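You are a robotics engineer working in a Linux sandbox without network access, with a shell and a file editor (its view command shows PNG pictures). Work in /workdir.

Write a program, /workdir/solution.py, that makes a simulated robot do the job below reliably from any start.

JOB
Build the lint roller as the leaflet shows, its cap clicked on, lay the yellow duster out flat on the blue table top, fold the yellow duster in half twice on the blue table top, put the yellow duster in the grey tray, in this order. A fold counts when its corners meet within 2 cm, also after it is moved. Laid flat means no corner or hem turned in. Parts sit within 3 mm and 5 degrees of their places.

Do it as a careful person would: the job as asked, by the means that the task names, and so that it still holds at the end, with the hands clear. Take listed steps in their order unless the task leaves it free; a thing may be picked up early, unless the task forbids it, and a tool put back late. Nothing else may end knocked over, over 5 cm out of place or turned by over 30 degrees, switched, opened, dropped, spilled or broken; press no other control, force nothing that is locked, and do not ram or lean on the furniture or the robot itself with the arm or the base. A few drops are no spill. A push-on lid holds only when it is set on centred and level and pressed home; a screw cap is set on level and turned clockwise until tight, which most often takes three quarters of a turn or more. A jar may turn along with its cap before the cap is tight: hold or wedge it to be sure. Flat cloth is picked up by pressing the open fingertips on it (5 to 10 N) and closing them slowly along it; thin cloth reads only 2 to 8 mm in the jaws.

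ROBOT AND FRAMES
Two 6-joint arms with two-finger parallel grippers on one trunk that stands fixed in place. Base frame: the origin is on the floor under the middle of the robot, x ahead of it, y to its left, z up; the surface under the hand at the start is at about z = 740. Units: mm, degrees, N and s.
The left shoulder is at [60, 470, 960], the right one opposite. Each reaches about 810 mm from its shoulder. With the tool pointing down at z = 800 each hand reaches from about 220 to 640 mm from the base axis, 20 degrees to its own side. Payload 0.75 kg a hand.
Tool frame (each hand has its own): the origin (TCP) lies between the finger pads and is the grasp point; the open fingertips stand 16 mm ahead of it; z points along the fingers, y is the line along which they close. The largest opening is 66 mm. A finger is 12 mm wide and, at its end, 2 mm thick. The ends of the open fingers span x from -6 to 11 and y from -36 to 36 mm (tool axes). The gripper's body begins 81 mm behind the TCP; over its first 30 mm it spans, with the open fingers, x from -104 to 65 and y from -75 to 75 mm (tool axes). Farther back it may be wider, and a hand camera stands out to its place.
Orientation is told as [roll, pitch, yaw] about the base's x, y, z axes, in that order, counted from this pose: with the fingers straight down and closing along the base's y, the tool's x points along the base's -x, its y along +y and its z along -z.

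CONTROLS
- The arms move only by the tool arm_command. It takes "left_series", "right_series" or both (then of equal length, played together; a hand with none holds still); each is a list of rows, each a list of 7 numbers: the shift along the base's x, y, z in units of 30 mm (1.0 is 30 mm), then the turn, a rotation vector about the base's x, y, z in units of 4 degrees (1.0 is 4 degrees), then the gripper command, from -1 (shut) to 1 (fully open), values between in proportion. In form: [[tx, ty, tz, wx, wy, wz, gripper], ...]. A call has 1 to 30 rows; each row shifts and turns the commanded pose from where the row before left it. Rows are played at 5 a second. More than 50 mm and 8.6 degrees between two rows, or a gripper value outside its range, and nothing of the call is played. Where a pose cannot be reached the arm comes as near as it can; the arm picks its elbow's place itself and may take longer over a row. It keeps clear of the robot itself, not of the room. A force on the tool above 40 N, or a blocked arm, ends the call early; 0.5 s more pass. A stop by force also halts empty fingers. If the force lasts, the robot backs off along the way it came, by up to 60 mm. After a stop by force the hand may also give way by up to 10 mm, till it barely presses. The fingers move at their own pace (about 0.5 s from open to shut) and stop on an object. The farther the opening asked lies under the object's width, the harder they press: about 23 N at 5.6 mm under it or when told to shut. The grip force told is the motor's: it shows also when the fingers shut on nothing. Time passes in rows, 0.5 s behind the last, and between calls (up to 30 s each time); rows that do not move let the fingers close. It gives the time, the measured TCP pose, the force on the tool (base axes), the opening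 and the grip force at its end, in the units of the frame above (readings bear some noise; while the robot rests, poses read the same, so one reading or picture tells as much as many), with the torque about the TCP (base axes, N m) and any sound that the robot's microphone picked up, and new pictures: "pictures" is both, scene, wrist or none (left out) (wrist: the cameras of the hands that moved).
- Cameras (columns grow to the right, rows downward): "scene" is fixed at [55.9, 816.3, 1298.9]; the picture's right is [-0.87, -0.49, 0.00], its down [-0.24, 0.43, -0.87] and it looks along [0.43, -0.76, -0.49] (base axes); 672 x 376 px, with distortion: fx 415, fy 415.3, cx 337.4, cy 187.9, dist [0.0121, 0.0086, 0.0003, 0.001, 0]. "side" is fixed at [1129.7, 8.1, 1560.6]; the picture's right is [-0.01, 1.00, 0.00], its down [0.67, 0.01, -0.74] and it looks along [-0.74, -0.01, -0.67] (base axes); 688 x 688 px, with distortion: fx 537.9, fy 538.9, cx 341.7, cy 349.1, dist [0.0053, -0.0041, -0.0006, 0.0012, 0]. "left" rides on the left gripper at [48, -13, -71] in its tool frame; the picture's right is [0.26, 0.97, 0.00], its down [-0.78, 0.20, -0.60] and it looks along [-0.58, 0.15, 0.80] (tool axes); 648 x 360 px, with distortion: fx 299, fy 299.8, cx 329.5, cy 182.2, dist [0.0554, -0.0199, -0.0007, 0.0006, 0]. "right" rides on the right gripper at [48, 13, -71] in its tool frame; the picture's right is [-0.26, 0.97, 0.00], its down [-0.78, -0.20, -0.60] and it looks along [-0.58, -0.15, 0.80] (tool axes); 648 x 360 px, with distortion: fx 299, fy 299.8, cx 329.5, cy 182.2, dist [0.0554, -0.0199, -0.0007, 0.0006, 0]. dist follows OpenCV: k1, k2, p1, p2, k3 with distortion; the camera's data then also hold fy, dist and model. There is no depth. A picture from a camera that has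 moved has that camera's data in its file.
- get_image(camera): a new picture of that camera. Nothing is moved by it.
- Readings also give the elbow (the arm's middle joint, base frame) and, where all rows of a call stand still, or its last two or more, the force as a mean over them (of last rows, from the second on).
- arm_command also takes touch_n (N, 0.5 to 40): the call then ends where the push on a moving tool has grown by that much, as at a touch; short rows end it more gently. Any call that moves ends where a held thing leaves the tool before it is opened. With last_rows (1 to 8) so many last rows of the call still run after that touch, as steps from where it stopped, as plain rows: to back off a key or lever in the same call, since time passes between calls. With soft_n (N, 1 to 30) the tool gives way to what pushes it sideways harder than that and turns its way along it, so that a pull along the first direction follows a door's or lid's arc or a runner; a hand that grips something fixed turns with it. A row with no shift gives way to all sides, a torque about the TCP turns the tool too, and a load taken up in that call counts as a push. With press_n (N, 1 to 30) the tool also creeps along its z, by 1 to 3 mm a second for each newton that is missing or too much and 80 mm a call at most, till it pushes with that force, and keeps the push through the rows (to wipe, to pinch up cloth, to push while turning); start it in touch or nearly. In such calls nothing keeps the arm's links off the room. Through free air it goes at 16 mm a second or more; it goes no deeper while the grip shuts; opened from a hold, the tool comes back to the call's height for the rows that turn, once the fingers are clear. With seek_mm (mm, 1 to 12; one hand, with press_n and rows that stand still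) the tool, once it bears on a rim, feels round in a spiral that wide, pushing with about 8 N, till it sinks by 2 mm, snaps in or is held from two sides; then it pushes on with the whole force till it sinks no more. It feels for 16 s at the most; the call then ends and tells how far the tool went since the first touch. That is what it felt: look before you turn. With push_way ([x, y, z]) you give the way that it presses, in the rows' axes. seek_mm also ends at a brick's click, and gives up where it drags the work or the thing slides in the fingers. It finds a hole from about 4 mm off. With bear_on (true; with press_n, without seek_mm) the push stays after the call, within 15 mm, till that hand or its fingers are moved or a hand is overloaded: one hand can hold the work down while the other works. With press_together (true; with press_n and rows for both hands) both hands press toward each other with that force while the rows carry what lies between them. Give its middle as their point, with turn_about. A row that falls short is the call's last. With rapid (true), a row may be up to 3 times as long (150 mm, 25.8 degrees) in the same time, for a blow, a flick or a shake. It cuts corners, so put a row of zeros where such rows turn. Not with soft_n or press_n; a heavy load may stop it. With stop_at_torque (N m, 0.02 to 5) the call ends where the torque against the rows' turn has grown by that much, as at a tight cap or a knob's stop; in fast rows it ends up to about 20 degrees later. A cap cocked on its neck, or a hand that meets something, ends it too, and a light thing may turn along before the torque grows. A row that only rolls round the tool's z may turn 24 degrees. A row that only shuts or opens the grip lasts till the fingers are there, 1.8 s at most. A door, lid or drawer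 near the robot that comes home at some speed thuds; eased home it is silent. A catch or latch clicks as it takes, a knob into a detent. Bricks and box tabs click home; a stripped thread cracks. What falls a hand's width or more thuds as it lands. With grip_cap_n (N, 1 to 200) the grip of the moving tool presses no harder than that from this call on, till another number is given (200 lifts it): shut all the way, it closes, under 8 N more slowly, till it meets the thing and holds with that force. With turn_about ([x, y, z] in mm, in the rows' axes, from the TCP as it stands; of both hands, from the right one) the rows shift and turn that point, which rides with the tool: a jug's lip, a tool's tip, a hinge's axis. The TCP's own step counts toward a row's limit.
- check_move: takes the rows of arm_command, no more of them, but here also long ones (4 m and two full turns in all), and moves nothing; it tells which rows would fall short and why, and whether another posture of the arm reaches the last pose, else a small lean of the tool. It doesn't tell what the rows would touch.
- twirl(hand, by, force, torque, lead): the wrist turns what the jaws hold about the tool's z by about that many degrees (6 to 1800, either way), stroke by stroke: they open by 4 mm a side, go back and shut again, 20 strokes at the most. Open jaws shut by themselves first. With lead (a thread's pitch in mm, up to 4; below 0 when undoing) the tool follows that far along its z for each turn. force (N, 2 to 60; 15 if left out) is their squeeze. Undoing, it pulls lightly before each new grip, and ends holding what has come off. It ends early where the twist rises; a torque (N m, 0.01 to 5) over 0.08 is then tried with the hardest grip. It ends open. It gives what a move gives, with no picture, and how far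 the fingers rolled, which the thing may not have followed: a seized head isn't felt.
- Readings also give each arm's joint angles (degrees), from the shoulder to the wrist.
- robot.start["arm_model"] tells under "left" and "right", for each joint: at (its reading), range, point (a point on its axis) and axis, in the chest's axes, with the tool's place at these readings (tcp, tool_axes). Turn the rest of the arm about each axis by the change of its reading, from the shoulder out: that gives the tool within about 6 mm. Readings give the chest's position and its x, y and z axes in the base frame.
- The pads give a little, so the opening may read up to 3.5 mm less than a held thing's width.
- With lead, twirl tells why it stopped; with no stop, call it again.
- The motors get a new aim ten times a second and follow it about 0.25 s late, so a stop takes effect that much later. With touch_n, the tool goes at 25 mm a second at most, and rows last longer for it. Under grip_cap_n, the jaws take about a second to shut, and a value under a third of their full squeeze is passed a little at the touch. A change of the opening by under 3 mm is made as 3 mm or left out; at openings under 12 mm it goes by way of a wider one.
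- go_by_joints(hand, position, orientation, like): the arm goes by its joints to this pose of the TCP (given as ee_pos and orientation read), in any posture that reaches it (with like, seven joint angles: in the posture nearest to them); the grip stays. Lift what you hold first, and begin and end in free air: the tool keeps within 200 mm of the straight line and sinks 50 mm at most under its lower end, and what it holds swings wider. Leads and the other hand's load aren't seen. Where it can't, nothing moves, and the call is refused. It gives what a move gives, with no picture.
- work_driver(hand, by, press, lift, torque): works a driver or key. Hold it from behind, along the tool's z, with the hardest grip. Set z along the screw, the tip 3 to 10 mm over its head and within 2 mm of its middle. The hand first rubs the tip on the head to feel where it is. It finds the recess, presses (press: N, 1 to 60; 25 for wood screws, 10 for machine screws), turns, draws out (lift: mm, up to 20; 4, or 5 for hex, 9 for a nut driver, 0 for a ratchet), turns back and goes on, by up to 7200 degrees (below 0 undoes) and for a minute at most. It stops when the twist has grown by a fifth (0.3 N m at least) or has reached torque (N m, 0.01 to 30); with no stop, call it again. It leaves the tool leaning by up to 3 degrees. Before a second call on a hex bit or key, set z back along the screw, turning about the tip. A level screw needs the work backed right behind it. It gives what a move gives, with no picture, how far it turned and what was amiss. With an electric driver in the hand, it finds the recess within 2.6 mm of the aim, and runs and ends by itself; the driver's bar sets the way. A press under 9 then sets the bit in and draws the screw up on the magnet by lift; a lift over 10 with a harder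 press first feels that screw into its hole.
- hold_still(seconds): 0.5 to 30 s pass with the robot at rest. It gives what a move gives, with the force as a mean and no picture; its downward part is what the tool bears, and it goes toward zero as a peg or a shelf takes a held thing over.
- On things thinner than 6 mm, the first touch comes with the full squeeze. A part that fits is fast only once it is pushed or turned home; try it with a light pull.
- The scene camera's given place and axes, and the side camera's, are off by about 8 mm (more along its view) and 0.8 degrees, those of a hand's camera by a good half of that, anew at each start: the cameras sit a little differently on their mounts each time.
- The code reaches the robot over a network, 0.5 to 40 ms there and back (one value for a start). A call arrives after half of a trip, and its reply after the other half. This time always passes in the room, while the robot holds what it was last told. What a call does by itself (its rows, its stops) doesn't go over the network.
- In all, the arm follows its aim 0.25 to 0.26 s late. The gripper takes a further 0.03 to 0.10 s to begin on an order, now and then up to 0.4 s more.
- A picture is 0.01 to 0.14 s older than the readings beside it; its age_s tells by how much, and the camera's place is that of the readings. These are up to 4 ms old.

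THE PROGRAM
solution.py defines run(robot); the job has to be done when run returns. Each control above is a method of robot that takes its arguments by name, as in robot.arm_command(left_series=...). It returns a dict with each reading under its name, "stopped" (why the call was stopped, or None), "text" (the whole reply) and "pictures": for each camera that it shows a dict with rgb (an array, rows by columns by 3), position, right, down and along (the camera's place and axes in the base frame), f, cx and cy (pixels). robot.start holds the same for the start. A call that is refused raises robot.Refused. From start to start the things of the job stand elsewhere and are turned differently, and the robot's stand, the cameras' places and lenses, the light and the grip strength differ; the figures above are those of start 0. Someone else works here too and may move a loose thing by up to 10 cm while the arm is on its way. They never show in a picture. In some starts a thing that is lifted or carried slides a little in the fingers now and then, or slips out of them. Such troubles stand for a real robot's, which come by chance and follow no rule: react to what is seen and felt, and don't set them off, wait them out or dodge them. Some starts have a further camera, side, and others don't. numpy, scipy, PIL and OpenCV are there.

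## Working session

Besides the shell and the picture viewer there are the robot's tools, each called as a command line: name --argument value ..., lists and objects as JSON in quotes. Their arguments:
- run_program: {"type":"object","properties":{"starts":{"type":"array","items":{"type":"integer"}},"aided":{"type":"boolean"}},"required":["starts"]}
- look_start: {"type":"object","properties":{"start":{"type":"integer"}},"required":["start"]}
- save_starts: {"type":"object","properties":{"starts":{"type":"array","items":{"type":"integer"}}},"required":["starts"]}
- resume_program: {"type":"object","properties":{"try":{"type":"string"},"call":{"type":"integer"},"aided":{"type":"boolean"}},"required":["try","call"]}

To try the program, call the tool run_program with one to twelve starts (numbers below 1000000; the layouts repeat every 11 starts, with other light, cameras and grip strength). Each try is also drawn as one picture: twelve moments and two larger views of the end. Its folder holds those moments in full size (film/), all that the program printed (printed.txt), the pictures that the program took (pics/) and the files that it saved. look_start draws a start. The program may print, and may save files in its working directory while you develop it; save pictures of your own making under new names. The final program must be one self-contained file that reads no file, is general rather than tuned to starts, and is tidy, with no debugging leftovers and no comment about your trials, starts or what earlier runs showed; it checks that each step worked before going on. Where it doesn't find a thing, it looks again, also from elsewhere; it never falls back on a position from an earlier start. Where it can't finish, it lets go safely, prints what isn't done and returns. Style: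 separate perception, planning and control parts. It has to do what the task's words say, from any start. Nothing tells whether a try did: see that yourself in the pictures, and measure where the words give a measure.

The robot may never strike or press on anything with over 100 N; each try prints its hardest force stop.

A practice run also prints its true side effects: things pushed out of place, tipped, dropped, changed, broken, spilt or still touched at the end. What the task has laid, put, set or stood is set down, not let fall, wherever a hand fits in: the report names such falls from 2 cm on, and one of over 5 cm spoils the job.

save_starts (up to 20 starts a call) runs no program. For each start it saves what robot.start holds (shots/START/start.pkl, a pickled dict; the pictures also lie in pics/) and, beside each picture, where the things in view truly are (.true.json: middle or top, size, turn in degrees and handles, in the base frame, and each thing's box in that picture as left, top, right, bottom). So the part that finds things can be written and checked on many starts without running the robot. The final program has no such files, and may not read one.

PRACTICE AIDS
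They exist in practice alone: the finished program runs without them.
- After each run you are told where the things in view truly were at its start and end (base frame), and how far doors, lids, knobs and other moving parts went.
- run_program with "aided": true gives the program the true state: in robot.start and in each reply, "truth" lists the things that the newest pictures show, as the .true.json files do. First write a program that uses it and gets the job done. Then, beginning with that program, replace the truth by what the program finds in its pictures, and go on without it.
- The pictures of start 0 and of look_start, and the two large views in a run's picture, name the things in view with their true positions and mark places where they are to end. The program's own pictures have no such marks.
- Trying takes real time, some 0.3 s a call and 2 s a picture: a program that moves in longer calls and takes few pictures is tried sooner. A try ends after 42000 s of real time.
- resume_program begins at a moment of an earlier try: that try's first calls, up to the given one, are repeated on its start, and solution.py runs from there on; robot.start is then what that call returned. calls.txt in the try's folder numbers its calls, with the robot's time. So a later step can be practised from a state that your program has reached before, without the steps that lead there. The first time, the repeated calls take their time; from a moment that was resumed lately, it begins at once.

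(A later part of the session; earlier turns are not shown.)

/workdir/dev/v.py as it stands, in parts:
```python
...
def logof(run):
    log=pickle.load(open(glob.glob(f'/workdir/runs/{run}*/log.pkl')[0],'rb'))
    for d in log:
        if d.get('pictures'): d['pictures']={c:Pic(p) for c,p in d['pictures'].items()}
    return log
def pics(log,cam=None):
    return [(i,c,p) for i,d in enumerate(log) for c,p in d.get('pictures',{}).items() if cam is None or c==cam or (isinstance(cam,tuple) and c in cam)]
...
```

```bash
cd /workdir; cat src/e_planning.py; ls runs | tail -3; ls runs/082*; ls runs/082*/pics | tail -30; cat dev/cl.py
```

```text
# ======================================================================================
# Planning: room to move, routes and grasps
# ======================================================================================

def box_points(*spans, pitch=9.0):
    """Points on the faces of a box."""
    axes = [np.linspace(a, b, int(np.ceil((b - a) / pitch)) + 1) for a, b in spans]
    points = np.stack(np.meshgrid(*axes), -1).reshape(-1, 3)
    return points[np.any((points == points.min(0)) | (points == points.max(0)), 1)]


GRIPPER_POINTS = np.vstack([box_points(*spans) for spans in GRIPPER_BOXES])


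def finger_points(opening):
    rings = [np.stack([block, (block + block[[2, 3, 0, 1, 6, 7, 4, 5]]) / 2]) for block in finger_blocks(opening)]
    return np.vstack([np.linspace(ring[:, :4], ring[:, 4:], 6).reshape(-1, 3) for ring in rings])


def housing_points(arm):
    """The gripper without its fingers, in the tool frame."""
    return np.vstack([GRIPPER_POINTS, box_points((43, 66), (-11, 11), (-95, -73)) + [0, 13 * arm.side, 0]])


def body_points(body):
    return body.pose.to_world([at_height(radius * toward(angle), z)
                               for radius, bottom, top, _ in SHAPES[body.name].prisms
                               for z in np.linspace(bottom, top, int((top - bottom) / 10) + 2)
                               for angle in range(0, 360, 20)])


def distance_to(body, points):
    local = body.pose.to_local(points)
    from_axis, distances = norm(local[:, :2]), []
    for radius, bottom, top, _ in SHAPES[body.name].prisms:
        gaps = np.column_stack([from_axis - radius, np.maximum(bottom - local[:, 2], local[:, 2] - top)])
        distances.append(norm(np.maximum(gaps, 0)) + np.minimum(gaps.max(1), 0))
    return np.min(distances, 0)


class Scene:
    """What is known to stand on the table, and where the arms are."""

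    def __init__(self):
        self.bodies = {}
        self.leaflet = self.tray = self.front = None
        self.arms = {}

    def blocks(self):
        """The corners of convex blocks round the standing parts and the leaflet."""
        blocks = [body_points(body) for body in self.bodies.values()]
        if self.leaflet is not None:
            depth, width, height = LEAFLET_SIZE
            blocks.append(self.leaflet.to_world(np.vstack([
                np.linspace([x, -width / 2, z], [x, width / 2, z], 12) for x, z in ((0, 0), (depth, 0), (depth, height))])))
        return blocks

    def distance(self, points, skip=()):
        """How far each point is from the nearest obstacle other than the table."""
        x, _, z = points.T
        distances = [np.maximum.reduce([x - 177, z - 835, 780 - z])]
        distances += [distance_to(body, points) for name, body in self.bodies.items() if name not in skip]
        if self.leaflet is not None:
            x, y, z = self.leaflet.to_local(points).T
            cos, sin = toward(LEAFLET_LEAN)
            distances.append(np.maximum.reduce([z * sin - x * cos, x - LEAFLET_SIZE[0],
                                                np.abs(y) - LEAFLET_SIZE[1] / 2, z - LEAFLET_SIZE[2]]))
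        if self.tray is not None and "tray" not in skip:
            x, y, z = self.tray.to_local(points).T
            distances.append(np.maximum(np.maximum(np.abs(x), np.abs(y)) - TRAY_SIZE / 2, z))
        return np.min(distances, 0)

    def in_tray(self, points, margin):
        """Whether all points lie within the tray's outline, and by a margin."""
        local = self.tray.to_local([at_height(point, TRAY_RIM) for point in points])
        return np.abs(local).max() < TRAY_SIZE / 2 - margin

    def room(self, arm, pose, points, skip=()):
        """The least room around the arm at a pose; points are the hand's, in the tool frame."""
        elbow, wrist, _ = arm.links(arm.joints(pose))
        points, forearm = pose.to_world(points), np.linspace(elbow, wrist, 12)
        rooms = [self.distance(points, skip).min(), points[:, 2].min() - TABLE_Z + 20,
                 self.distance(forearm, skip).min() - 40]
        for hand, capsules in self.arms.items():
            for a, b, radius in capsules if hand != arm.hand else ():
                rooms += [distance_to_segment(points[::4], a, b).min() - radius,
                          distance_to_segment(forearm, a, b).min() - radius - 45]
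        return min(rooms)


def hand_points(arm, opening, held=None):
    """Points all over the hand and the body that it holds, in the tool frame."""
    return np.vstack([housing_points(arm), finger_points(opening)] + ([body_points(held)] if held else []))


def straight(start, goal, pace=38.0, turn=6.2):
    """The poses along the straight way to a goal, one for each row."""
    step = start.step_to(goal)
    count = int(np.ceil(max(norm(step[:3]) / pace, norm(step[3:]) / turn, 1e-3)))
    return [between(start, goal, share) for share in np.arange(1, count + 1) / count]


def by_joints(arm, start, goal, pace=40.0):
    """The poses along an even turn of all joints to a goal, one for each row."""
    first, last = arm.joints(start), arm.joints(goal)
    fine = [arm.pose(q) for q in np.linspace(first, last, 9)]
    steps = np.array([a.step_to(b) for a, b in zip(fine, fine[1:])])
    count = int(np.ceil(8 * max(norm(steps[:, :3]).max() / pace, norm(steps[:, 3:]).max() / 6.2, 1e-3)))
    return [arm.pose(q) for q in np.linspace(first, last, count + 1)[1:]]


def raised(arm, pose, z):
    """A pose straight above the given one, at the height z or as near to it as the arm gets."""
    for height in np.arange(z, pose.p[2], -15.0):
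        higher = Pose(at_height(pose.p, height), pose.R)
        if arm.leeway(higher) > min(6, arm.leeway(pose)):
            return higher
    return pose


def plan_route(scene, arm, start, goal, points, pace=40.0):
    """The lowest way between two poses that keeps clear of things, or else the clearest one."""
    wanted = min(30, *(scene.room(arm, pose, points) - 3 for pose in (start, goal)))
    best = -np.inf, None
    for z in (0, 860, 920, 980, 1030, 1080, 1130):
        first, last = raised(arm, start, z), raised(arm, goal, z)
        middle = by_joints(arm, first, last, pace)
        path = (straight(start, first, pace) if first is not start else []) + middle
        path += straight(last, goal, pace) if last is not goal else []
        checked = [start] + path
        checked += [between(a, b, 0.5) for a, b in zip(checked, path)]
        room = min(scene.room(arm, pose, points) for pose in checked)
        room = min(room - wanted, *(scene.room(arm, pose, points) - 25 for pose in middle[2:-2]), np.inf)
        if room >= 0:
            return path
        best = max(best, (room, path), key=lambda pair: pair[0])
    return best[1]


# How a part is held: the tool's point that its axis runs through, that point's height on the
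# part, the part's width there, the most that the fingers may press, and the leans to choose from.
Hold = namedtuple("Hold", "point height width squeeze leans")
HOLDS = {
    "ring": Hold((4, 0, 11), 7.5, 32.0, 200, (36, 42, 48)),
    "drum": Hold((2, 0, 4), 36.0, 35.5, 200, (30, 36, 44, 24)),
    "roll": Hold((2, 0, 4), 36.0, 47.0, 6, (33, 38, 45)),
    "cap": Hold((4, 0, 11), 12.0, 21.0, 200, (28, 36, 44, 20)),
    "cover": Hold((2, 0, 6), 40.0, 54.4, 12, (38, 44, 50)),
}
# The heights on the stand at which a part's foot clears everything, meets its guide and is seated,
# what guides it, and the tilt at which a sleeve is hooked over that guide.
Seat = namedtuple("Seat", "clear entry home guide tilt")
SEATS = {
    "ring": Seat(213.4, 213.4, 101.2, "handle", 0),
    "drum": Seat(213.4, 213.4, 113.2, "handle", 0),
    "roll": Seat(213.4, 201.2, 101.2, "drum", 12),
    "cap": Seat(213.4, 213.4, 201.8, "handle", 0),
    "cover": Seat(220.0, 204.5, 101.2, "roll", 0),
}
BACK_OFF = 75.0
HOVER = 25.0


def holding(body, azimuth, lean):
    """The tool's pose that holds an upright part."""
    hold, axes = HOLDS[body.name], tool_axes(azimuth, lean)
    return Pose(body.pose.p + hold.height * UP - axes @ hold.point, axes)


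def carrying(held, place, azimuth):
    """The tool's pose that brings a held body to a place, with the fingers toward the azimuth."""
    axes = TOOL_DOWN @ turn_between(held.pose.R[:, 2], -UP)
    axes = turn_between(UP, place.R[:, 2]) @ rot([0, 0, azimuth + 90 - heading(axes[:, 1])]) @ axes
    return Pose(place.p - axes @ held.pose.p, axes)


def backed_off(pose, by=BACK_OFF):
    return pose.shifted(-by * pose.R[:, 2])


def on_stand(scene, height):
    return scene.bodies["stand"].pose.nudged([0, 0, height, 0, 0, 0])


def rate(scene, arm, poses, touched):
    """How well a row of poses suits the open hand, apart from the things it works on; below zero it doesn't."""
    leeway = min(arm.leeway(pose) for pose in poses)
    if leeway < 0:
        return leeway - 100
    points = hand_points(arm, OPEN)
    room = min(scene.room(arm, pose, points, touched) for pose in poses) - 4
    if room < 0:
        return room
    return 18 + min(room, 16) + 0.3 * min(leeway, 15) - 0.1 * abs(arm.joints(poses[0])[5])


def plan_placing(scene, arm, held):
    """The rating of the best azimuth at which to lower a held part onto the stand, and that azimuth."""
    seat, options = SEATS[held.name], []
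    built = ("stand", *PARTS[:PARTS.index(held.name)])
    for azimuth in range(-70, 31, 10):
        first, last = (carrying(held, on_stand(scene, height), azimuth) for height in (seat.clear + HOVER, seat.home))
        rating = rate(scene, arm, [last, backed_off(last), between(first, last, 0.5), first], built)
        options.append((rating - 0.1 * abs(azimuth + 15) * (rating > 0), azimuth))
    return max(options)


def plan_watching(scene, arm, azimuth):
    """A pose from which the other hand's camera sees across a hand that works at the stand toward the azimuth."""
    options, points = [], hand_points(arm, OPEN)
    for across, distance, lean in product(azimuth + np.arange(60, 121, 10), range(170, 330, 30), (45, 35)):
        place = scene.bodies["stand"].pose.p[:2] - distance * toward(across)
        pose = Pose(at_height(place, 980 + 0.02 * distance * (45 - lean)), tool_axes(across, lean))
        lack = min(arm.leeway(pose) - 4, 0) + min(scene.room(arm, pose, points) - 30, 0)
        options.append((10 * lack - abs(across - azimuth - 90) - 0.3 * distance, pose))
    return max(options, key=lambda option: option[0])[1]


def plan_grasp(scene, arm, body):
    """The rating of the best pose in which to take a standing part to the stand, and that pose."""
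    options, leans = [], HOLDS[body.name].leans
    for lean in leans:
        placing, _ = plan_placing(scene, arm, Body(body.name, holding(body, 0, lean).inverse() @ body.pose))
        for azimuth in np.arange(-136, 137, 8) + arm.outward(body.pose.p):
            grasp = holding(body, azimuth, lean)
            poses = [grasp, backed_off(grasp, BACK_OFF / 2), backed_off(grasp), grasp.shifted(70 * UP),
                     grasp.shifted(140 * UP)]
            rating = rate(scene, arm, poses, [body.name]) + 5 * min(placing, 0)
            options.append((rating - 0.3 * abs(lean - leans[0]) * (rating > 0), grasp))
    return max(options, key=lambda option: option[0])


# ======================================================================================
# Planning: looking at, pinching and leading the duster
# ======================================================================================

# The fingers hide most of a hand camera's picture; its clear band lies this far ahead of the tool's z.
BAND = 17
PINCH_OPENING = 44.0
LEANS = (0, 6, -6, 12, -12, 18, -18, 24, -24, 28, 32, 36, 40, 45)
SIDES = {"left": 1, "right": -1}


def plan_gaze(scene, arm, target, distance, azimuth):
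    """A pose whose camera has a point of the table in its clear band, from as straight above as it can."""
    options, points = [], hand_points(arm, OPEN)
    for slant, turn in product(range(0, 61, 5), (0, -25, 25, -50, 50)):
        axes = tool_axes(azimuth + turn, slant - BAND)
        camera = at_height(target, TABLE_Z) - distance * tool_axes(azimuth + turn, slant)[:, 2]
        options.append((slant + 0.6 * abs(turn), Pose(camera - axes @ arm.mount.p, axes)))
    for _, pose in sorted(options, key=lambda option: option[0]):
        if arm.at_ease(pose) and arm.leeway(pose) > 3 and scene.room(arm, pose, points) > 25:
            return pose
    return None


def suits(scene, arm, pose):
    """Whether the hand can come down to a pose on the table with its fingers open for a pinch."""
    skip = ["tray"] if scene.in_tray([pose.to_world(TIPS)], 50) else []
    poses = pose, pose.shifted(40 * UP)
    return (all(arm.at_ease(pose) and arm.leeway(pose) > 3 for pose in poses)
            and all(scene.room(arm, pose, hand_points(arm, PINCH_OPENING), skip) > 6 for pose in poses))


def plan_stance(scene, arm, place, azimuth, leans=LEANS):
    """The tool's pose with the first of the leans at which both fingertips can stand at a place, or None."""
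    poses = (tips_at(at_height(place, TABLE_Z), tool_axes(azimuth, lean)) for lean in leans)
    return next((pose for pose in poses if suits(scene, arm, pose)), None)


def lean_of(pose):
    return np.degrees(np.arccos(np.clip(-pose.R[2, 2], -1, 1)))


def plan_pinch(scene, arm, silhouette, tip, azimuths):
    """The tool's pose that pinches the cloth as near to a tip of it as there is room for, or None.

    Both fingertips are to stand on the cloth; where it is narrow, they may stand astride of it.
    """
    offsets = np.moveaxis(np.mgrid[-70:71:2.0, -70:71:2.0], 0, -1).reshape(-1, 2)
    costs = []
    for azimuth in azimuths:
        feet = np.array([x * toward(azimuth) + y * (PINCH_OPENING / 2 + 1) * toward(azimuth + 90)
                         for y in (0, -1, 1) for x in (-4, 4)])
        depths = silhouette.inside(tip + offsets[:, None] + feet)
        margin, astride = depths.min(1), np.where(depths[:, :2].min(1) > 5, 50, np.inf)
        costs.append(norm(offsets) + np.where(margin < 2, astride, 4 * np.maximum(6 - margin, 0)))
    turns = np.abs(np.subtract.outer(azimuths, azimuths))
    costs = np.array(costs) + 0.03 * np.abs(azimuths - np.mean(azimuths))[:, None]
    best_cost, best = np.inf, None
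    for _ in range(150):
        turn, spot = np.unravel_index(costs.argmin(), costs.shape)
        if costs[turn, spot] >= best_cost:
            break
        pose = plan_stance(scene, arm, tip + offsets[spot], azimuths[turn])
        if pose is not None and costs[turn, spot] + 0.25 * lean_of(pose) < best_cost:
            best_cost, best = costs[turn, spot] + 0.25 * lean_of(pose), pose
        costs[np.ix_(turns[turn] < 15, norm(offsets - offsets[spot]) < 5)] = np.inf
    return best


def within_reach(arm, point, axes):
    """The tool's pose with its tips at a point, tipped outward from the axes no more than the reach asks."""
    side = at_height(toward(arm.outward(point) - 90), 0)
    low, high = 0.0, 85 - lean_of(Pose(point, axes))
    if arm.at_ease(tips_at(point, axes)):
        return tips_at(point, axes)
    for _ in range(9):
        tilt = (low + high) / 2
        low, high = (low, tilt) if arm.at_ease(tips_at(point, rot(tilt * side) @ axes)) else (tilt, high)
    return tips_at(point, rot(high * side) @ axes)


def given_room(scene, arm, stop, way):
    """A stop of the shut fingers, moved along a way by as little as keeps the hand clear of the things on the table."""
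    scene, points = copy(scene), hand_points(arm, 4)
    scene.arms = {}
    return max((stop.shifted(by * way) for by in range(0, 61, 10)),
               key=lambda moved: min(scene.room(arm, within_reach(arm, *moved), points), 18) - 0.05 * norm(moved.p - stop.p))


def plan_lead(arms, starts, stops, pace):
    """Paths on which the hands' tips go in step from stop to stop; a stop is a pose of the tips."""
    fine = {hand: [starts[hand]] for hand in stops}
    lasts = {hand: Pose(starts[hand].to_world(TIPS), starts[hand].R) for hand in stops}
    for goals in zip(*stops.values()):
        goals = dict(zip(stops, goals))
        count = max(len(straight(lasts[hand], goals[hand], 4, 1)) for hand in stops)
        for hand, share in product(stops, np.arange(1, count + 1) / count):
            fine[hand].append(within_reach(arms[hand], *between(lasts[hand], goals[hand], share)))
        lasts = goals
    steps = np.array([[a.step_to(b) for a, b in zip(path, path[1:])] for path in fine.values()])
    rows = np.r_[0, np.cumsum(np.maximum(norm(steps[..., :3]) / pace, norm(steps[..., 3:]) / 5.5).max(0))]
    picked = np.interp(np.linspace(0, rows[-1], int(rows[-1]) + 2)[1:], rows, np.arange(len(rows)))
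    return {hand: [between(path[int(k)], path[int(np.ceil(k))], k % 1) for k in picked] for hand, path in fine.items()}


# The free square of the table: the x of its near side and the y of its middle.
Ground = namedtuple("Ground", "near middle")


def plan_ground(scene):
    """The square beside the tray that leaves the most room to the tray and to the other things."""
    near, first = max(scene.front + 20, 226), scene.tray.p[1] + (TRAY_SIZE + CLOTH_SIZE) / 2
    square = box_points((near, near + CLOTH_SIZE), (-CLOTH_SIZE / 2, CLOTH_SIZE / 2), (CLOTH_Z, CLOTH_Z))

    def crowding(gap):
        others = scene.distance(square + [0, first + gap, 0], ["tray"]).min()
        return (40 - gap) ** 2 + (40 - np.clip(others, 0, 40)) ** 2

    return Ground(near, first + min(range(12, 39, 2), key=crowding))


class Line(namedtuple("Line", "centre angle span")):
    """A level line between the hands: its middle, its heading from the right hand to the left, and its length."""

    def end(self, hand):
        return self.centre + SIDES[hand] * self.span / 2 * toward(self.angle)

    def shifted(self, by):
        return self._replace(centre=self.centre + by)

    def inward(self, hand):
        return self.angle + 90 * (1 + SIDES[hand])

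    def azimuth(self, hand):
        """On a long line both hands face to the right, so that they can turn far; on a short one they stand back to back."""
        return self.angle + 180 * (self.span > CLOTH_SIZE / 2 or hand == "right")

    def leans(self):
        """Pairs of leans for the left and the right hand that keep them apart, the best first."""
        if self.span > CLOTH_SIZE / 2:
            return sorted(product(LEANS, repeat=2), key=norm)
        return [(-10 - more, -8 + more) for more in (0, 4, -4, 8)]

    def stops(self, way, steps, leans=None):
        """For both hands, a stop for each step: a shift along the way and a height over the table."""
        return {hand: [Pose(at_height(self.end(hand) + shift * way, TABLE_Z + height), tool_axes(self.azimuth(hand), lean))
                       for shift, height in steps] for hand, lean in zip(HANDS, leans or self.leans()[0])}


def leans_apart(span):
    """The leans that keep two hands apart that face each other over a span."""
    return [lean for lean in LEANS if toward(lean) @ [115, -112] < span / 2 - 32] or LEANS[-1:]


def line_through(ends):
    left, right = (ends[hand][:2] for hand in HANDS)
    return Line((left + right) / 2, heading(left - right), norm(left - right))


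# The duster is carried by a flap of this width along an edge.
FLAP = 28.0
# How far from the corners the hands take an edge of the open duster and the end of the strip, whose fold is on the right.
MARGINS = {1: {"left": 13, "right": 18}, 2: {"left": 14, "right": 30}}
# The least x of an edge that a hand can take; a nearer one is first drawn ahead from so far within the duster.
NEAREST_EDGE = 278.0
DRAW_DEPTH = 120.0
# The x to which the hands draw the duster's near edge before they carry it over.
DRAW_BACK = 185.0
# A flap is stroked flat over this length.
SWEEP = 46.0


def ease_of(scene, arms, stops, apart=True):
    """How well both hands get through their stops: the least of their room and leeway, and their arms' distance."""
    worst = np.inf
    for places in zip(*stops.values()):
        poses = {hand: within_reach(arms[hand], *place) for hand, place in zip(stops, places)}
        scene.arms = {hand: arms[hand].capsules(pose) for hand, pose in poses.items() if apart}
        for (hand, pose), place in zip(poses.items(), places):
            arm, tipped = arms[hand], norm(rotvec(pose.R @ place.R.T))
            worst = min(worst, scene.room(arm, pose, hand_points(arm, 10)[::3]) - 8, 2 * arm.leeway(pose) - 6, 60 - tipped)
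    return worst


def edge_stance(edge, inward, tilt, azimuth, lean):
    """The tool's pose with one fingertip a flap's width within an edge of the duster and the other, lower by a tilt, outside."""
    return tips_at(at_height(edge + (FLAP - PINCH_OPENING / 2) * inward, TABLE_Z + PINCH_OPENING / 2 * toward(max(-tilt, 0))[1]),
                   rot(tilt * at_height(toward(heading(inward) - 90), 0)) @ tool_axes(azimuth, lean))


def end_of(corners, way):
    """The two corners of a rectangle that lie farthest along a way, by the hand on whose side they lie."""
    return dict(zip(HANDS, sorted(corners[np.argsort(corners @ way)[2:]], key=lambda corner: -corner[1])))


def grip_line(ends, margins):
    """The line between the points at which the hands take an edge with given ends."""
    along = toward(line_through(ends).angle)
    return line_through({hand: ends[hand] - side * margins[hand] * along for hand, side in SIDES.items()})


def plan_edge_grip(scene, arms, line, inward, tilt):
    """The poses in which both hands take the edge that runs along a line, or None."""
    scene = copy(scene)
    scene.arms = {}

    @cache
    def stance(hand, lean):
        pose = edge_stance(line.end(hand), inward, tilt, line.azimuth(hand), lean)
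        return pose if suits(scene, arms[hand], pose) else None

    for leans in line.leans():
        if all(map(stance, HANDS, leans)):
            return dict(zip(HANDS, map(stance, HANDS, leans)))
    return None


def too_near_by(line):
    return max(NEAREST_EDGE - min(line.end(hand)[0] for hand in HANDS), 0)


def landing_line(ends, overhangs, span, gain):
    """Where to set down a carried edge so that its corners come to lie on the ends of the far edge."""
    way = toward(line_through(ends).angle - 90)
    line = line_through({hand: ends[hand] - (overhangs[hand][0] + gain) * way for hand in HANDS})
    # Where the right end is a fold, only the corners on the left have to meet.
    spare = line.span - span - overhangs["left"][1] - overhangs["right"][1]
    inset = overhangs["left"][1] + (spare / 2 if span > CLOTH_SIZE / 2 else 0)
    return Line(line.end("left") - (inset + span / 2) * toward(line.angle), line.angle, span)


def can_fold_strip(scene, arms, centre, way):
    """Whether a strip that lies along a way, give or take a little, can be taken at its near end and carried over."""
    across = toward(heading(way) + 90)
    for miss in product((-7, 7), repeat=2):
        ends = {hand: centre + miss - CLOTH_SIZE / 2 * way + side * CLOTH_SIZE / 4 * across for hand, side in SIDES.items()}
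        line = grip_line(ends, MARGINS[2])
        if plan_edge_grip(scene, arms, line.shifted(too_near_by(line) * way), way, 3) is None:
            return False
    back = (DRAW_BACK - line.centre[0]) / way[0]
    return ease_of(copy(scene), arms, line.stops(way, [(back, 135), (back + 230, 20)]), False) > 0


def pinwheel(start, goal, grips):
    """The stops on which two fingertips turn the strip from one line to another, each at a corner that leads."""
    lines = [Line(*(a + share * (b - a) for a, b in zip(start, goal))) for share in np.linspace(0, 1, 10)]
    return {hand: [Pose(at_height(line.centre + side * (grips[0] * toward(line.angle) + grips[1] * toward(line.angle + 90)),
                                  TABLE_Z + 3), tool_axes(line.angle - 180, 0)) for line in lines]
            for hand, side in SIDES.items()}


def plan_turn(scene, arms, strip):
    """Where to turn the strip so that it can be folded again, and the hands' stops on the way there; or None."""
    scene, options = copy(scene), []
    for angle, x, y in product(range(168, 193, 6), range(390, 470, 10), range(-115, -10, 10)):
        goal = Line(np.array([x, y]), angle, CLOTH_SIZE)
        cloth = goal.centre + np.array([CLOTH_SIZE / 2 * (a * toward(angle) + b * toward(angle + 90))
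                                        for a in (-1, 0, 1) for b in np.linspace(-0.5, 0.5, 7)])
        gap = min(scene.distance(np.insert(cloth, 2, CLOTH_Z, 1)).min(), cloth[:, 0].min() - scene.front + 30)
        options.append((max(20 - gap, 0) ** 2 + norm(goal.centre - [415, -55]) + 2 * abs(angle - 180), goal))
    best = -np.inf, None
    for _, goal in sorted(options, key=lambda option: option[0])[:20]:
        if can_fold_strip(scene, arms, goal.centre, toward(goal.angle + 180)):
            for grips in ((115, 65), (100, 60)):
                stops = pinwheel(strip, goal, grips)
                best = max(best, (ease_of(scene, arms, stops), (goal.centre, stops)), key=lambda pair: pair[0])
                LAST[0]=max(best[0],-999) #D
                if best[0] > 0:
                    return best[1]
    return best[1]
080_start58
081_start58
082_start58
calls.txt
ck_turned.pkl
film
film.png
log.pkl
out.txt
pics
printed.txt
sil_791_over.png
sil_819_over.png
solution.py
852_right.json
852_right.png
854_right.json
854_right.png
855_side.json
855_side.png
868_side.json
868_side.png
876_side.json
876_side.png
878_right.json
878_right.png
881_right.json
881_right.png
883_right.json
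883_right.png
884_side.json
884_side.png
896_side.json
896_side.png
898_left.json
898_left.png
900_right.json
900_right.png
908_left.json
908_left.png
909_right.json
909_right.png
910_side.json
910_side.png


def duster(rig,cam='side',tag=''):
    rig.robot.get_image(camera='side' if 'side' in rig.robot.start['pictures'] else 'scene'); t=SPY[0].truth.get('duster')
    if t is None: note(tag); return np.zeros((4,3))
    note(tag,[[int(x) for x in c] for c in t['own_corners']],'open',t['lies_open'],'top',t['top_z'],{k:v for k,v in t.items() if k not in('name','centre','corners','top_z','own_corners','lies_open')} or '')
    return np.array(t['own_corners'])
def START(): return int(os.getcwd().split('start')[-1])
def show(sil,tag,marks=(),corners=True):
    im=np.zeros((*sil.mask.shape,3),np.float32); w=np.zeros(sil.mask.shape,np.float32)
    for v in sil.views:
        px=v.project(sil.grid); ray=unit(sil.grid-v.camera.p); k=v.sample(v.free.astype(np.float32),px)*ray[...,2]**2
        better=k>w; im[better]=v.sample(v.smooth,px)[better]; w=np.maximum(w,k)
    s=2 if sil.pitch>=1 else 1
    im=cv2.resize((255*(im/255)**0.8).astype(np.uint8),None,fx=s,fy=s,interpolation=cv2.INTER_CUBIC); f=lambda p:tuple(int(round(u)) for u in ((np.asarray(p)[:2]-sil.low)/sil.pitch+.5)[::-1]*s)
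    for p,k in zip(sil.rim[::3],sil.sure[::3]): im[f(p)[::-1][0]%im.shape[0],f(p)[::-1][1]%im.shape[1]]=(0,0,255) if k else (255,0,255)
    for p in marks: cv2.circle(im,f(p),3,(255,0,0),-1)
    if corners and 'duster' in SPY[0].truth:
        for p in SPY[0].truth['duster']['own_corners']: cv2.circle(im,f(p),5,(0,255,0),1)
    if sil.pitch>1.5 and sil.area>0:
        c=f(sil.centre()); im=cv2.getRectSubPix(im,(520,520),c)
    cv2.imwrite(f'sil_{SPY[0].n:03d}_{tag}.png',im[::-1,::-1,::-1])
def RUN(): return int(os.getcwd().split('/')[-1].split('_')[0])
def own(rig):
    rig.robot.get_image(camera='side'); return np.array(SPY[0].truth['duster']['own_corners'])[:,:2]
LIMIT=4200
def budget():
    if time.time()-SPY[0].t0>LIMIT: raise Failure('dev time limit')
def gaps(rig,tag):
    c=duster(rig,tag=tag); note('GAPS',np.sort(norm(c[:,None,:2]-c[None,:,:2])[np.triu_indices(4,1)]).round(),'rel',(c-c.mean(0)).round().astype(int).tolist()); return c
```

```bash
cd /workdir; cat src/f_*.py; cat src/d_*.py
```

```text
# ======================================================================================
# Control
# ======================================================================================

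class Rig:
    """Moves the hands to true poses and takes their pictures.

    Every move starts from where the tool is read to be, so the joints' lag never adds up.
    """

    # How far the command of each joint must turn back before friction lets the joint follow.
    DEAD_BAND = np.array([0.6, 0.9, 0.9, 0.1, 0.1, 0.1])

    def __init__(self, robot):
        self.robot, self.reply = robot, robot.start
        self.arms = {hand: Arm(hand) for hand in HANDS}
        self.openings = {hand: OPEN if self.width(hand) > 60 else SHUT for hand in HANDS}
        self.ways = {hand: np.zeros(6) for hand in HANDS}
        self.held = dict.fromkeys(HANDS)
        self.heard = []
        self.scene = Scene()

    def pose(self, hand):
        return self.arms[hand].corrected(*self.arms[hand].reading(self.reply))

    def tips(self, hand):
        return self.pose(hand).to_world(TIPS)

    def width(self, hand):
        return self.reply[hand + "_grip_width"]

    def force(self, hand):
        return np.array(self.reply.get(hand + "_mean force", self.reply[hand + "_force"]))

    def torque(self, hand):
        return np.array(self.reply[hand + "_ft_torque"])

    def _rows(self, hand, path, count, opening, gradually):
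        arm = self.arms[hand]
        angles = [arm.joints(pose) - arm.offsets for pose in [self.pose(hand)] + list(path)]
        told, first_ways, turning = [arm.pose(angles[0])], self.ways[hand], angles[0]
        for q in angles[1:]:
            moved = np.abs(q - turning) > 0.04
            self.ways[hand] = np.where(moved, np.sign(q - turning), self.ways[hand])
            turning = np.where(moved, q, turning)
            told.append(arm.pose(q + (self.ways[hand] - first_ways) * self.DEAD_BAND / 2))
        told += told[-1:] * (count - len(path))
        last = self.openings[hand] = self.openings[hand] if opening is None else opening
        first = self.width(hand) if gradually else last
        return np.array([np.r_[(b.p - a.p) / 30, rotvec(b.R @ a.R.T) / 4, width / 33 - 1]
                         for a, b, width in zip(told, told[1:], np.linspace(first, last, count))])

    def play(self, paths, rest=1, opening=None, gradually=False, **options):
        """Lead the hands along their paths, one pose a row. Returns why it was stopped, if it was.

        The fingers go to the opening at once, or gradually over all the rows.
        """
        count = max(map(len, paths.values())) + rest
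        rows = {hand: self._rows(hand, path, count, opening, gradually) for hand, path in paths.items()}
        # Rows that are longer than the robot takes are split.
        parts = 1 + int(max(max(norm(r[:, :3]).max() / 1.62, norm(r[:, 3:6]).max() / 2.1) for r in rows.values()))
        rows = {hand: np.repeat(r / np.r_[[parts] * 6, 1], parts, 0).tolist() for hand, r in rows.items()}
        for first in range(0, count * parts, 30):
            series = {hand + "_series": r[first:first + 30] for hand, r in rows.items()}
            self.reply = self.robot.arm_command(**series, **options)
            self.heard.append(str(self.reply.get("heard", "")))
            if self.reply["stopped"]:
                break
        self.scene.arms = {hand: arm.capsules(self.pose(hand)) for hand, arm in self.arms.items()}
        return self.reply["stopped"]

    def move_all(self, goals, pace=40.0, **options):
        return self.play({hand: straight(self.pose(hand), goal, pace) for hand, goal in goals.items()}, **options)

    def move(self, hand, goal, pace=40.0, **options):
        return self.move_all({hand: goal}, pace, **options)

    def shift(self, hand, by, **options):
        return self.move(hand, self.pose(hand).shifted(by), **options)

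    def grip(self, hands, opening, rest=2, **options):
        return self.play(dict.fromkeys(hands, []), rest, opening, **options)

    def travel(self, hand, goal, **options):
        """Go to a pose that may be far off, clear of the things on the table. Returns why it was stopped, if it was."""
        arm, held = self.arms[hand], self.held[hand]
        points = hand_points(arm, self.width(hand), held)
        for _ in range(3):
            path = plan_route(self.scene, arm, self.pose(hand), goal, points, 28.0 if held else 38.0)
            stopped = self.play({hand: path}, **options)
            if stopped or norm(self.pose(hand).p - goal.p) < 35:
                break
            note('travel short',hand,self.pose(hand).p,goal.p) #D
        return stopped

    def lead(self, stops, pace=25.0, **options):
        """Lead the tips of one or both hands in step through their stops."""
        paths = plan_lead(self.arms, {hand: self.pose(hand) for hand in stops}, stops, pace)
        r=self.play(paths, **options) #D
        for h in stops: #D
            if norm(self.tips(h)-stops[h][-1].p)>22: note('SHORT',h,self.tips(h),stops[h][-1].p) #D
        return r #D
        return self.play(paths, **options)

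    def settle(self, hand, goal, within=1.0, tries=8):
        """Take up the joints' friction until the tool is at the goal."""
        for _ in range(tries):
            step = self.pose(hand).step_to(goal)
            if norm(step[:3]) < within and norm(step[3:]) < within:
                return
            self.move(hand, goal, rest=0)

    def look(self, hand, **options):
        """A picture of the hand's camera, once the arm is at rest."""
        self.play({hand: []}, pictures="wrist", **options)
        return View(self.arms[hand], self.reply["pictures"][hand], self.reply)


# ======================================================================================
# Perception: the duster
# ======================================================================================

CLOTH_SIZE = 350.0
CLOTH_Z = TABLE_Z + 1.5
CLOTH_AREA = (150, -660), (790, 440)
# Red lines divide the duster into six strips each way.
LINE_SPACING = CLOTH_SIZE / 6


class Silhouette:
    """Where the views show the duster over the table; what any of them shows bare is left out."""

    def __init__(self, views, low, high, pitch, z=CLOTH_Z):
        grid = level_grid(low, high, z, pitch)
        self.low, self.pitch = grid[0, 0, :2], pitch
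        cloth, bare = np.zeros((2, *grid.shape[:2]), np.float32)
        for view in views:
            pixels, yellow = view.project(grid), view.colours["yellow"]
            cloth = np.maximum(cloth, view.sample(yellow * view.free, pixels))
            bare = np.maximum(bare, view.sample((1 - yellow) * view.free * np.maximum(
                view.colours["table"], view.colours["lit"]), pixels))
        mask = cv2.morphologyEx(((cloth > 0.5) & (bare < 0.5)).astype(np.uint8), cv2.MORPH_OPEN, np.ones((2, 2)))
        contours = cv2.findContours(mask, cv2.RETR_EXTERNAL, cv2.CHAIN_APPROX_NONE)[0]
        contour = max(contours, key=cv2.contourArea, default=np.zeros((1, 1, 2), np.int32))
        self.mask = cv2.drawContours(np.zeros_like(mask), [contour], 0, 1, -1)
        self.depth = pitch * (cv2.distanceTransform(self.mask, cv2.DIST_L2, 5) - 0.5)
        self.area = pitch ** 2 * cv2.contourArea(contour)
        columns, rows = contour[:, 0].T
        self.rim = grid[rows, columns, :2]
        # Where the rim has no bare table next to it, the duster may go on out of sight.
        size = 2 * int(np.ceil(5 / pitch)) + 1
        self.sure = cv2.dilate(bare, np.ones((size, size), np.uint8))[rows, columns] > 0.5
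        self.views,self.grid=views,grid #D

    def inside(self, points):
        """How far the points lie within the rim."""
        cells = ((points - self.low) / self.pitch).astype(np.float32).reshape(len(points), -1, 2)
        return cv2.remap(self.depth, cells[..., 1], cells[..., 0], cv2.INTER_LINEAR).reshape(points.shape[:-1])

    def centre(self):
        return self.low + self.pitch * np.argwhere(self.mask).mean(0)

    def tip(self, way):
        """The point of the rim that lies farthest along a direction."""
        return self.rim[(self.rim @ way).argmax()]

    def corners(self):
        """The corners, counterclockwise, of the four straight lines that fit the rim best."""
        corners = cv2.boxPoints(cv2.minAreaRect(self.rim.astype(np.float32))).astype(float)
        corners = corners[np.argsort([heading(corner - corners.mean(0)) for corner in corners])]
        for reach in (25, 10, 5):
            lines = []
            for a, b in zip(corners, np.roll(corners, -1, 0)):
                share = (self.rim - a) @ (b - a) / norm(b - a) ** 2
                points = self.rim[self.sure & (distance_to_segment(self.rim, a, b) < reach) & (np.abs(share - 0.5) < 0.46)]
                points = points if len(points) > 10 else np.array([a, b])
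                dx, dy, x, y = cv2.fitLine(points.astype(np.float32), cv2.DIST_HUBER, 1.0, 0.01, 0.01).ravel()
                lines.append([dy, -dx, dx * y - dy * x])
            meets = np.cross(np.roll(lines, 1, 0), lines)
            if np.abs(meets[:, 2]).min() < 0.5:
                break
            corners = meets[:, :2] / meets[:, 2:]
        return corners


def sides_of(corners):
    return norm(np.roll(corners, -1, 0) - corners)


def rim_faults(silhouette, corners):
    """How far the worst corner is cut off, and how far the rim strays from the sides between the corners."""
    rim = silhouette.rim[silhouette.sure]
    stray = np.min([distance_to_segment(rim, a, b) for a, b in zip(corners, np.roll(corners, -1, 0))], 0)
    return max(norm(rim - corner).min() for corner in corners), np.percentile(stray, 99)


def side_along(corners, direction):
    """The side of a rectangle, as a vector, that points most nearly in a direction."""
    return max(np.roll(corners, -1, 0) - corners, key=lambda side: unit(side) @ direction)


def cloth_pixels(view, place, azimuth, alongs, acrosses, z):
    """The pixels of a grid on the cloth round a place: rows along the azimuth, columns across it."""
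    points = place + alongs[:, None, None] * toward(azimuth) + acrosses[:, None] * toward(azimuth + 90)
    return view.project(np.insert(points, 2, z, 2))


def find_edge(view, place, azimuth, z):
    """How far from a place, along the azimuth, the duster begins; None if that doesn't show."""
    alongs = np.arange(-45, 20, 0.5)
    pixels = cloth_pixels(view, place, azimuth, alongs, np.arange(-12.0, 13), z)
    steps = view.sample((2 * view.colours["yellow"] - 1) * view.free, pixels).mean(1)
    edge = np.cumsum(steps).argmin()
    return alongs[edge] if steps[:edge].sum() < -5 and steps[edge:].sum() > 10 else None


def find_corner(view, guess, ways, z=CLOTH_Z + 2):
    """The duster's corner near a guessed place, from which its sides run two given ways; None if it doesn't show."""
    edges = [find_edge(view, guess + 12 * a + 16 * b, heading(a), z) for a, b in (ways, ways[::-1])]
    return None if None in edges else guess + sum((12 + edge) * way for edge, way in zip(edges, ways))


def find_line(view, place, way, alongs, z=CLOTH_Z):
    """At which of some distances from a place a red line crosses a given way on the duster; None if none shows."""
    redness = np.log((view.smooth[..., 0] + 8) / (view.smooth[..., 1] + 8))
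    pixels = [np.hstack([cloth_pixels(view, place, heading(way), alongs + side + more, np.arange(-24.0, 25, 1 + more // 50), z)
                         for more in (0, LINE_SPACING)]) for side in (0, -5, 5)]
    here, *beside = (view.sample(redness, p) for p in pixels)
    weight = np.min([view.sample(view.colours["yellow"] * view.free, p) for p in pixels], 0)
    ridge = (here - 0.25 * np.min(beside, 0) - 0.75 * np.max(beside, 0)) * weight
    strength = np.convolve(ridge.sum(1) / np.maximum(weight.sum(1), 10), np.ones(5) / 5, "same")
    LAST[0]=round(strength.max(),3) #D
    return alongs[strength.argmax()] if strength.max() > 0.02 else None
```

```bash
cd /workdir; cat dev/full.py | head -20; python3 dev/full.py 845l,847r,852l,852r,855s,848s 2; ls runs/082*/pics | grep png | tr '\n' ' '; sed -n 840,858p runs/082*/calls.txt | cut -c1-250
```

```text
import sys,glob; sys.path.insert(0,'/workdir/dev')
from v import *
run=sys.argv[3] if len(sys.argv)>3 else sorted(glob.glob('/workdir/runs/*'))[-1].split('/')[-1]
log=logof(run); want=sys.argv[1].split(','); cols=int(sys.argv[2]); ims=[]; lab=[]
for k in ('left','right','side','scene'):
    for i,c,p in pics(log,k):
        name=f'{log[i]["n"]}{c[0] if c!="scene" else "c"}'
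        if name in want and name not in lab:
            im=np.asarray(p['rgb']); im=(255*(im[::-1,::-1]/255.)**0.7).astype(np.uint8) if c in('left','right') else im[150:450,80:620] if c=='side' else im
            ims.append(im); lab.append(name)
w=1540//cols; mont(ims,cols=cols,labels=lab,size=(w,w*5//9))
848_side.png 850_right.png 852_right.png 854_right.png 855_side.png 868_side.png 876_side.png 878_right.png 881_right.png 883_right.png 884_side.png 896_side.png 898_left.png 900_right.png 908_left.png 909_right.png 910_side.png 840 1267.6 s arm_command
841 1268.5 s arm_command
842 1271.0 s arm_command
843 1272.5 s arm_command
844 1273.7 s arm_command
845 1274.4 s arm_command
846 1275.2 s arm_command
847 1275.3 s get_image
848 1278.2 s arm_command
849 1279.2 s arm_command
850 1280.0 s arm_command
851 1280.8 s arm_command
852 1281.6 s arm_command
853 1282.3 s arm_commandTraceback (most recent call last):
  File "/workdir/dev/full.py", line 11, in <module>
    w=1540//cols; mont(ims,cols=cols,labels=lab,size=(w,w*5//9))
                  ~~~~^^^^^^^^^^^^^^^^^^^^^^^^^^^^^^^^^^^^^^^^^^
  File "/workdir/dev/v.py", line 21, in mont
    m=np.vstack([np.hstack(ims[i:i+cols]) for i in range(0,len(ims),cols)])
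    return _nx.concatenate(arrs, 0, dtype=dtype, casting=casting)
           ~~~~~~~~~~~~~~~^^^^^^^^^^^^^^^^^^^^^^^^^^^^^^^^^^^^^^^
ValueError: need at least one array to concatenate
```

```bash
cd /workdir; ls runs/082*/pics | grep png | tr '\n' ' '; echo; tail -22 runs/082*/out.txt | cut -c1-220; cat dev/mix.py | head -30; python3 - <<'E'
import sys; sys.path.insert(0,'dev')
from v import *
log=logof('082_start58')
for k in ('left','right','side'): print(k,[log[i]['n'] for i,c,p in pics(log,k)])
E
```

```text
848_side.png 850_right.png 852_right.png 854_right.png 855_side.png 868_side.png 876_side.png 878_right.png 881_right.png 883_right.png 884_side.png 896_side.png 898_left.png 900_right.png 908_left.png 909_right.png 910_side.png 
[792] t=1184 rt=8 RECT (350.0, 175.0) sides [172.8 355.9 175.  360.6] faults [17.7  3.3] [[499, 133, 742], [480, -216, 742], [480, -217, 744], [491, 130, 751]] open 0.5 top 751.0 
[792] t=1184 rt=8 GAPS [  1.   9. 346. 347. 350. 351.]
[792] t=1184 rt=10 turn to [400 -55] -2
[805] t=1213 rt=77 turned [[243, 46, 742], [593, 10, 742], [593, 11, 744], [246, 38, 751]] open 0.51 top 751.0 
[812] t=1228 rt=96 checkpoint turned
[812] t=1228 rt=96 [400 -55]
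[813] t=1228 rt=97 =TURNED [[242, 46, 742], [592, 13, 741], [592, 13, 743], [245, 38, 751]] open 0.51 top 751.0 
[813] t=1228 rt=97 GAPS [  0.   9. 348. 348. 352. 352.] rel [[-176, 18, -2], [174, -14, -3], [174, -14, -1], [-173, 10, 7]]
[820] t=1236 rt=104 RECT (350.0, 175.0) sides [359.  173.4 355.  175.7] faults [3.5 3.1] [[242, 46, 742], [592, 13, 741], [592, 13, 743], [245, 38, 751]] open 0.51 top 751.0 
[820] t=1236 rt=104 GAPS [  0.   9. 348. 348. 352. 352.]
[832] t=1260 rt=147 drawn ahead [[292, 44, 742], [641, 6, 741], [641, 7, 743], [295, 35, 751]] open 0.5 top 751.0 
[834] t=1262 rt=149   corner left [293.   39.5] [287.9  39. ]
[836] t=1264 rt=151   corner right [ 274.6 -135.2] [ 267.2 -134. ]
[843] t=1274 rt=174 level left -3.3:67:1 -2.6:-6:1
[843] t=1274 rt=174 level right 3.1:-68:1 2.2:12:1
[844] t=1274 rt=178   corner left [287.9  39. ] [288.7  36.9]
[845] t=1275 rt=182   corner right [ 267.2 -134. ] [ 268.3 -133.6]
[845] t=1275 rt=182   overhangs {'left': array([25.3,  9.5]), 'right': array([25.5, 26.9])} span 135
[846] t=1275 rt=183 pressed [291.2  26.7 743. ] [[293, 42, 741], [641, 6, 741], [641, 7, 743], [297, 34, 751]] open 0.5 top 751.0 
[848] t=1279 rt=200   gathered [0.0, 3.0] [array([311.9,  14.9, 744.1]), array([ 296.2, -100.5,  743. ])]
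[852] t=1282 rt=209 LOST [0.0, 3.0]
[852] t=1282 rt=209 SETBACK the duster has slipped out of the fingers
import sys,re,glob; sys.path.insert(0,'/workdir/dev')
from v import *
run=sorted(glob.glob('/workdir/runs/*'))[-1].split('/')[-1]
print(re.sub(r' t=\d+ rt=\d+|np.float64|array| open [\d.]+(?= top)','',''.join(l[:240].rstrip()+'\n' for l in open(f'/workdir/runs/{run}/out.txt') if not re.match('(left|right)(_|$)',l))))
log=logof(run); ims=[]; lab=[]; kinds=sys.argv[1].split(','); cols=int(sys.argv[2]); w=1540//cols
for k in kinds:
    k,_,sel=k.partition(':'); P=[(i,c,p) for i,c,p in pics(log,k) if log[i]['tag'].startswith('main')]
    if sel: P=eval(f'P[{sel.replace("/",":")}]')
    for i,c,p in P:
        im=np.asarray(p['rgb'])
        if c in('left','right'): im=im[::-1,::-1]; im=im[0:360,108:540] if 'gaze' in log[i]['tag'] else im[110:350,180:468]; im=(255*(im/255.)**0.65).astype(np.uint8)
        else: im=im[170:400,150:426] if c=='side' else im[100:300,220:460]
        ims.append(im); lab.append(f'{log[i]["n"]}{c[0]}')
mont(ims,cols=cols,labels=lab,size=(w,w*5//6))
left [834, 844]
right [787, 789, 791, 815, 817, 819, 836, 845]
side [0, 792, 805, 813, 820, 832, 846]
```

```bash
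cd /workdir; python3 dev/full.py 834l,844l,836r,845r,846s,832s 2
```

```text
(no output)
```

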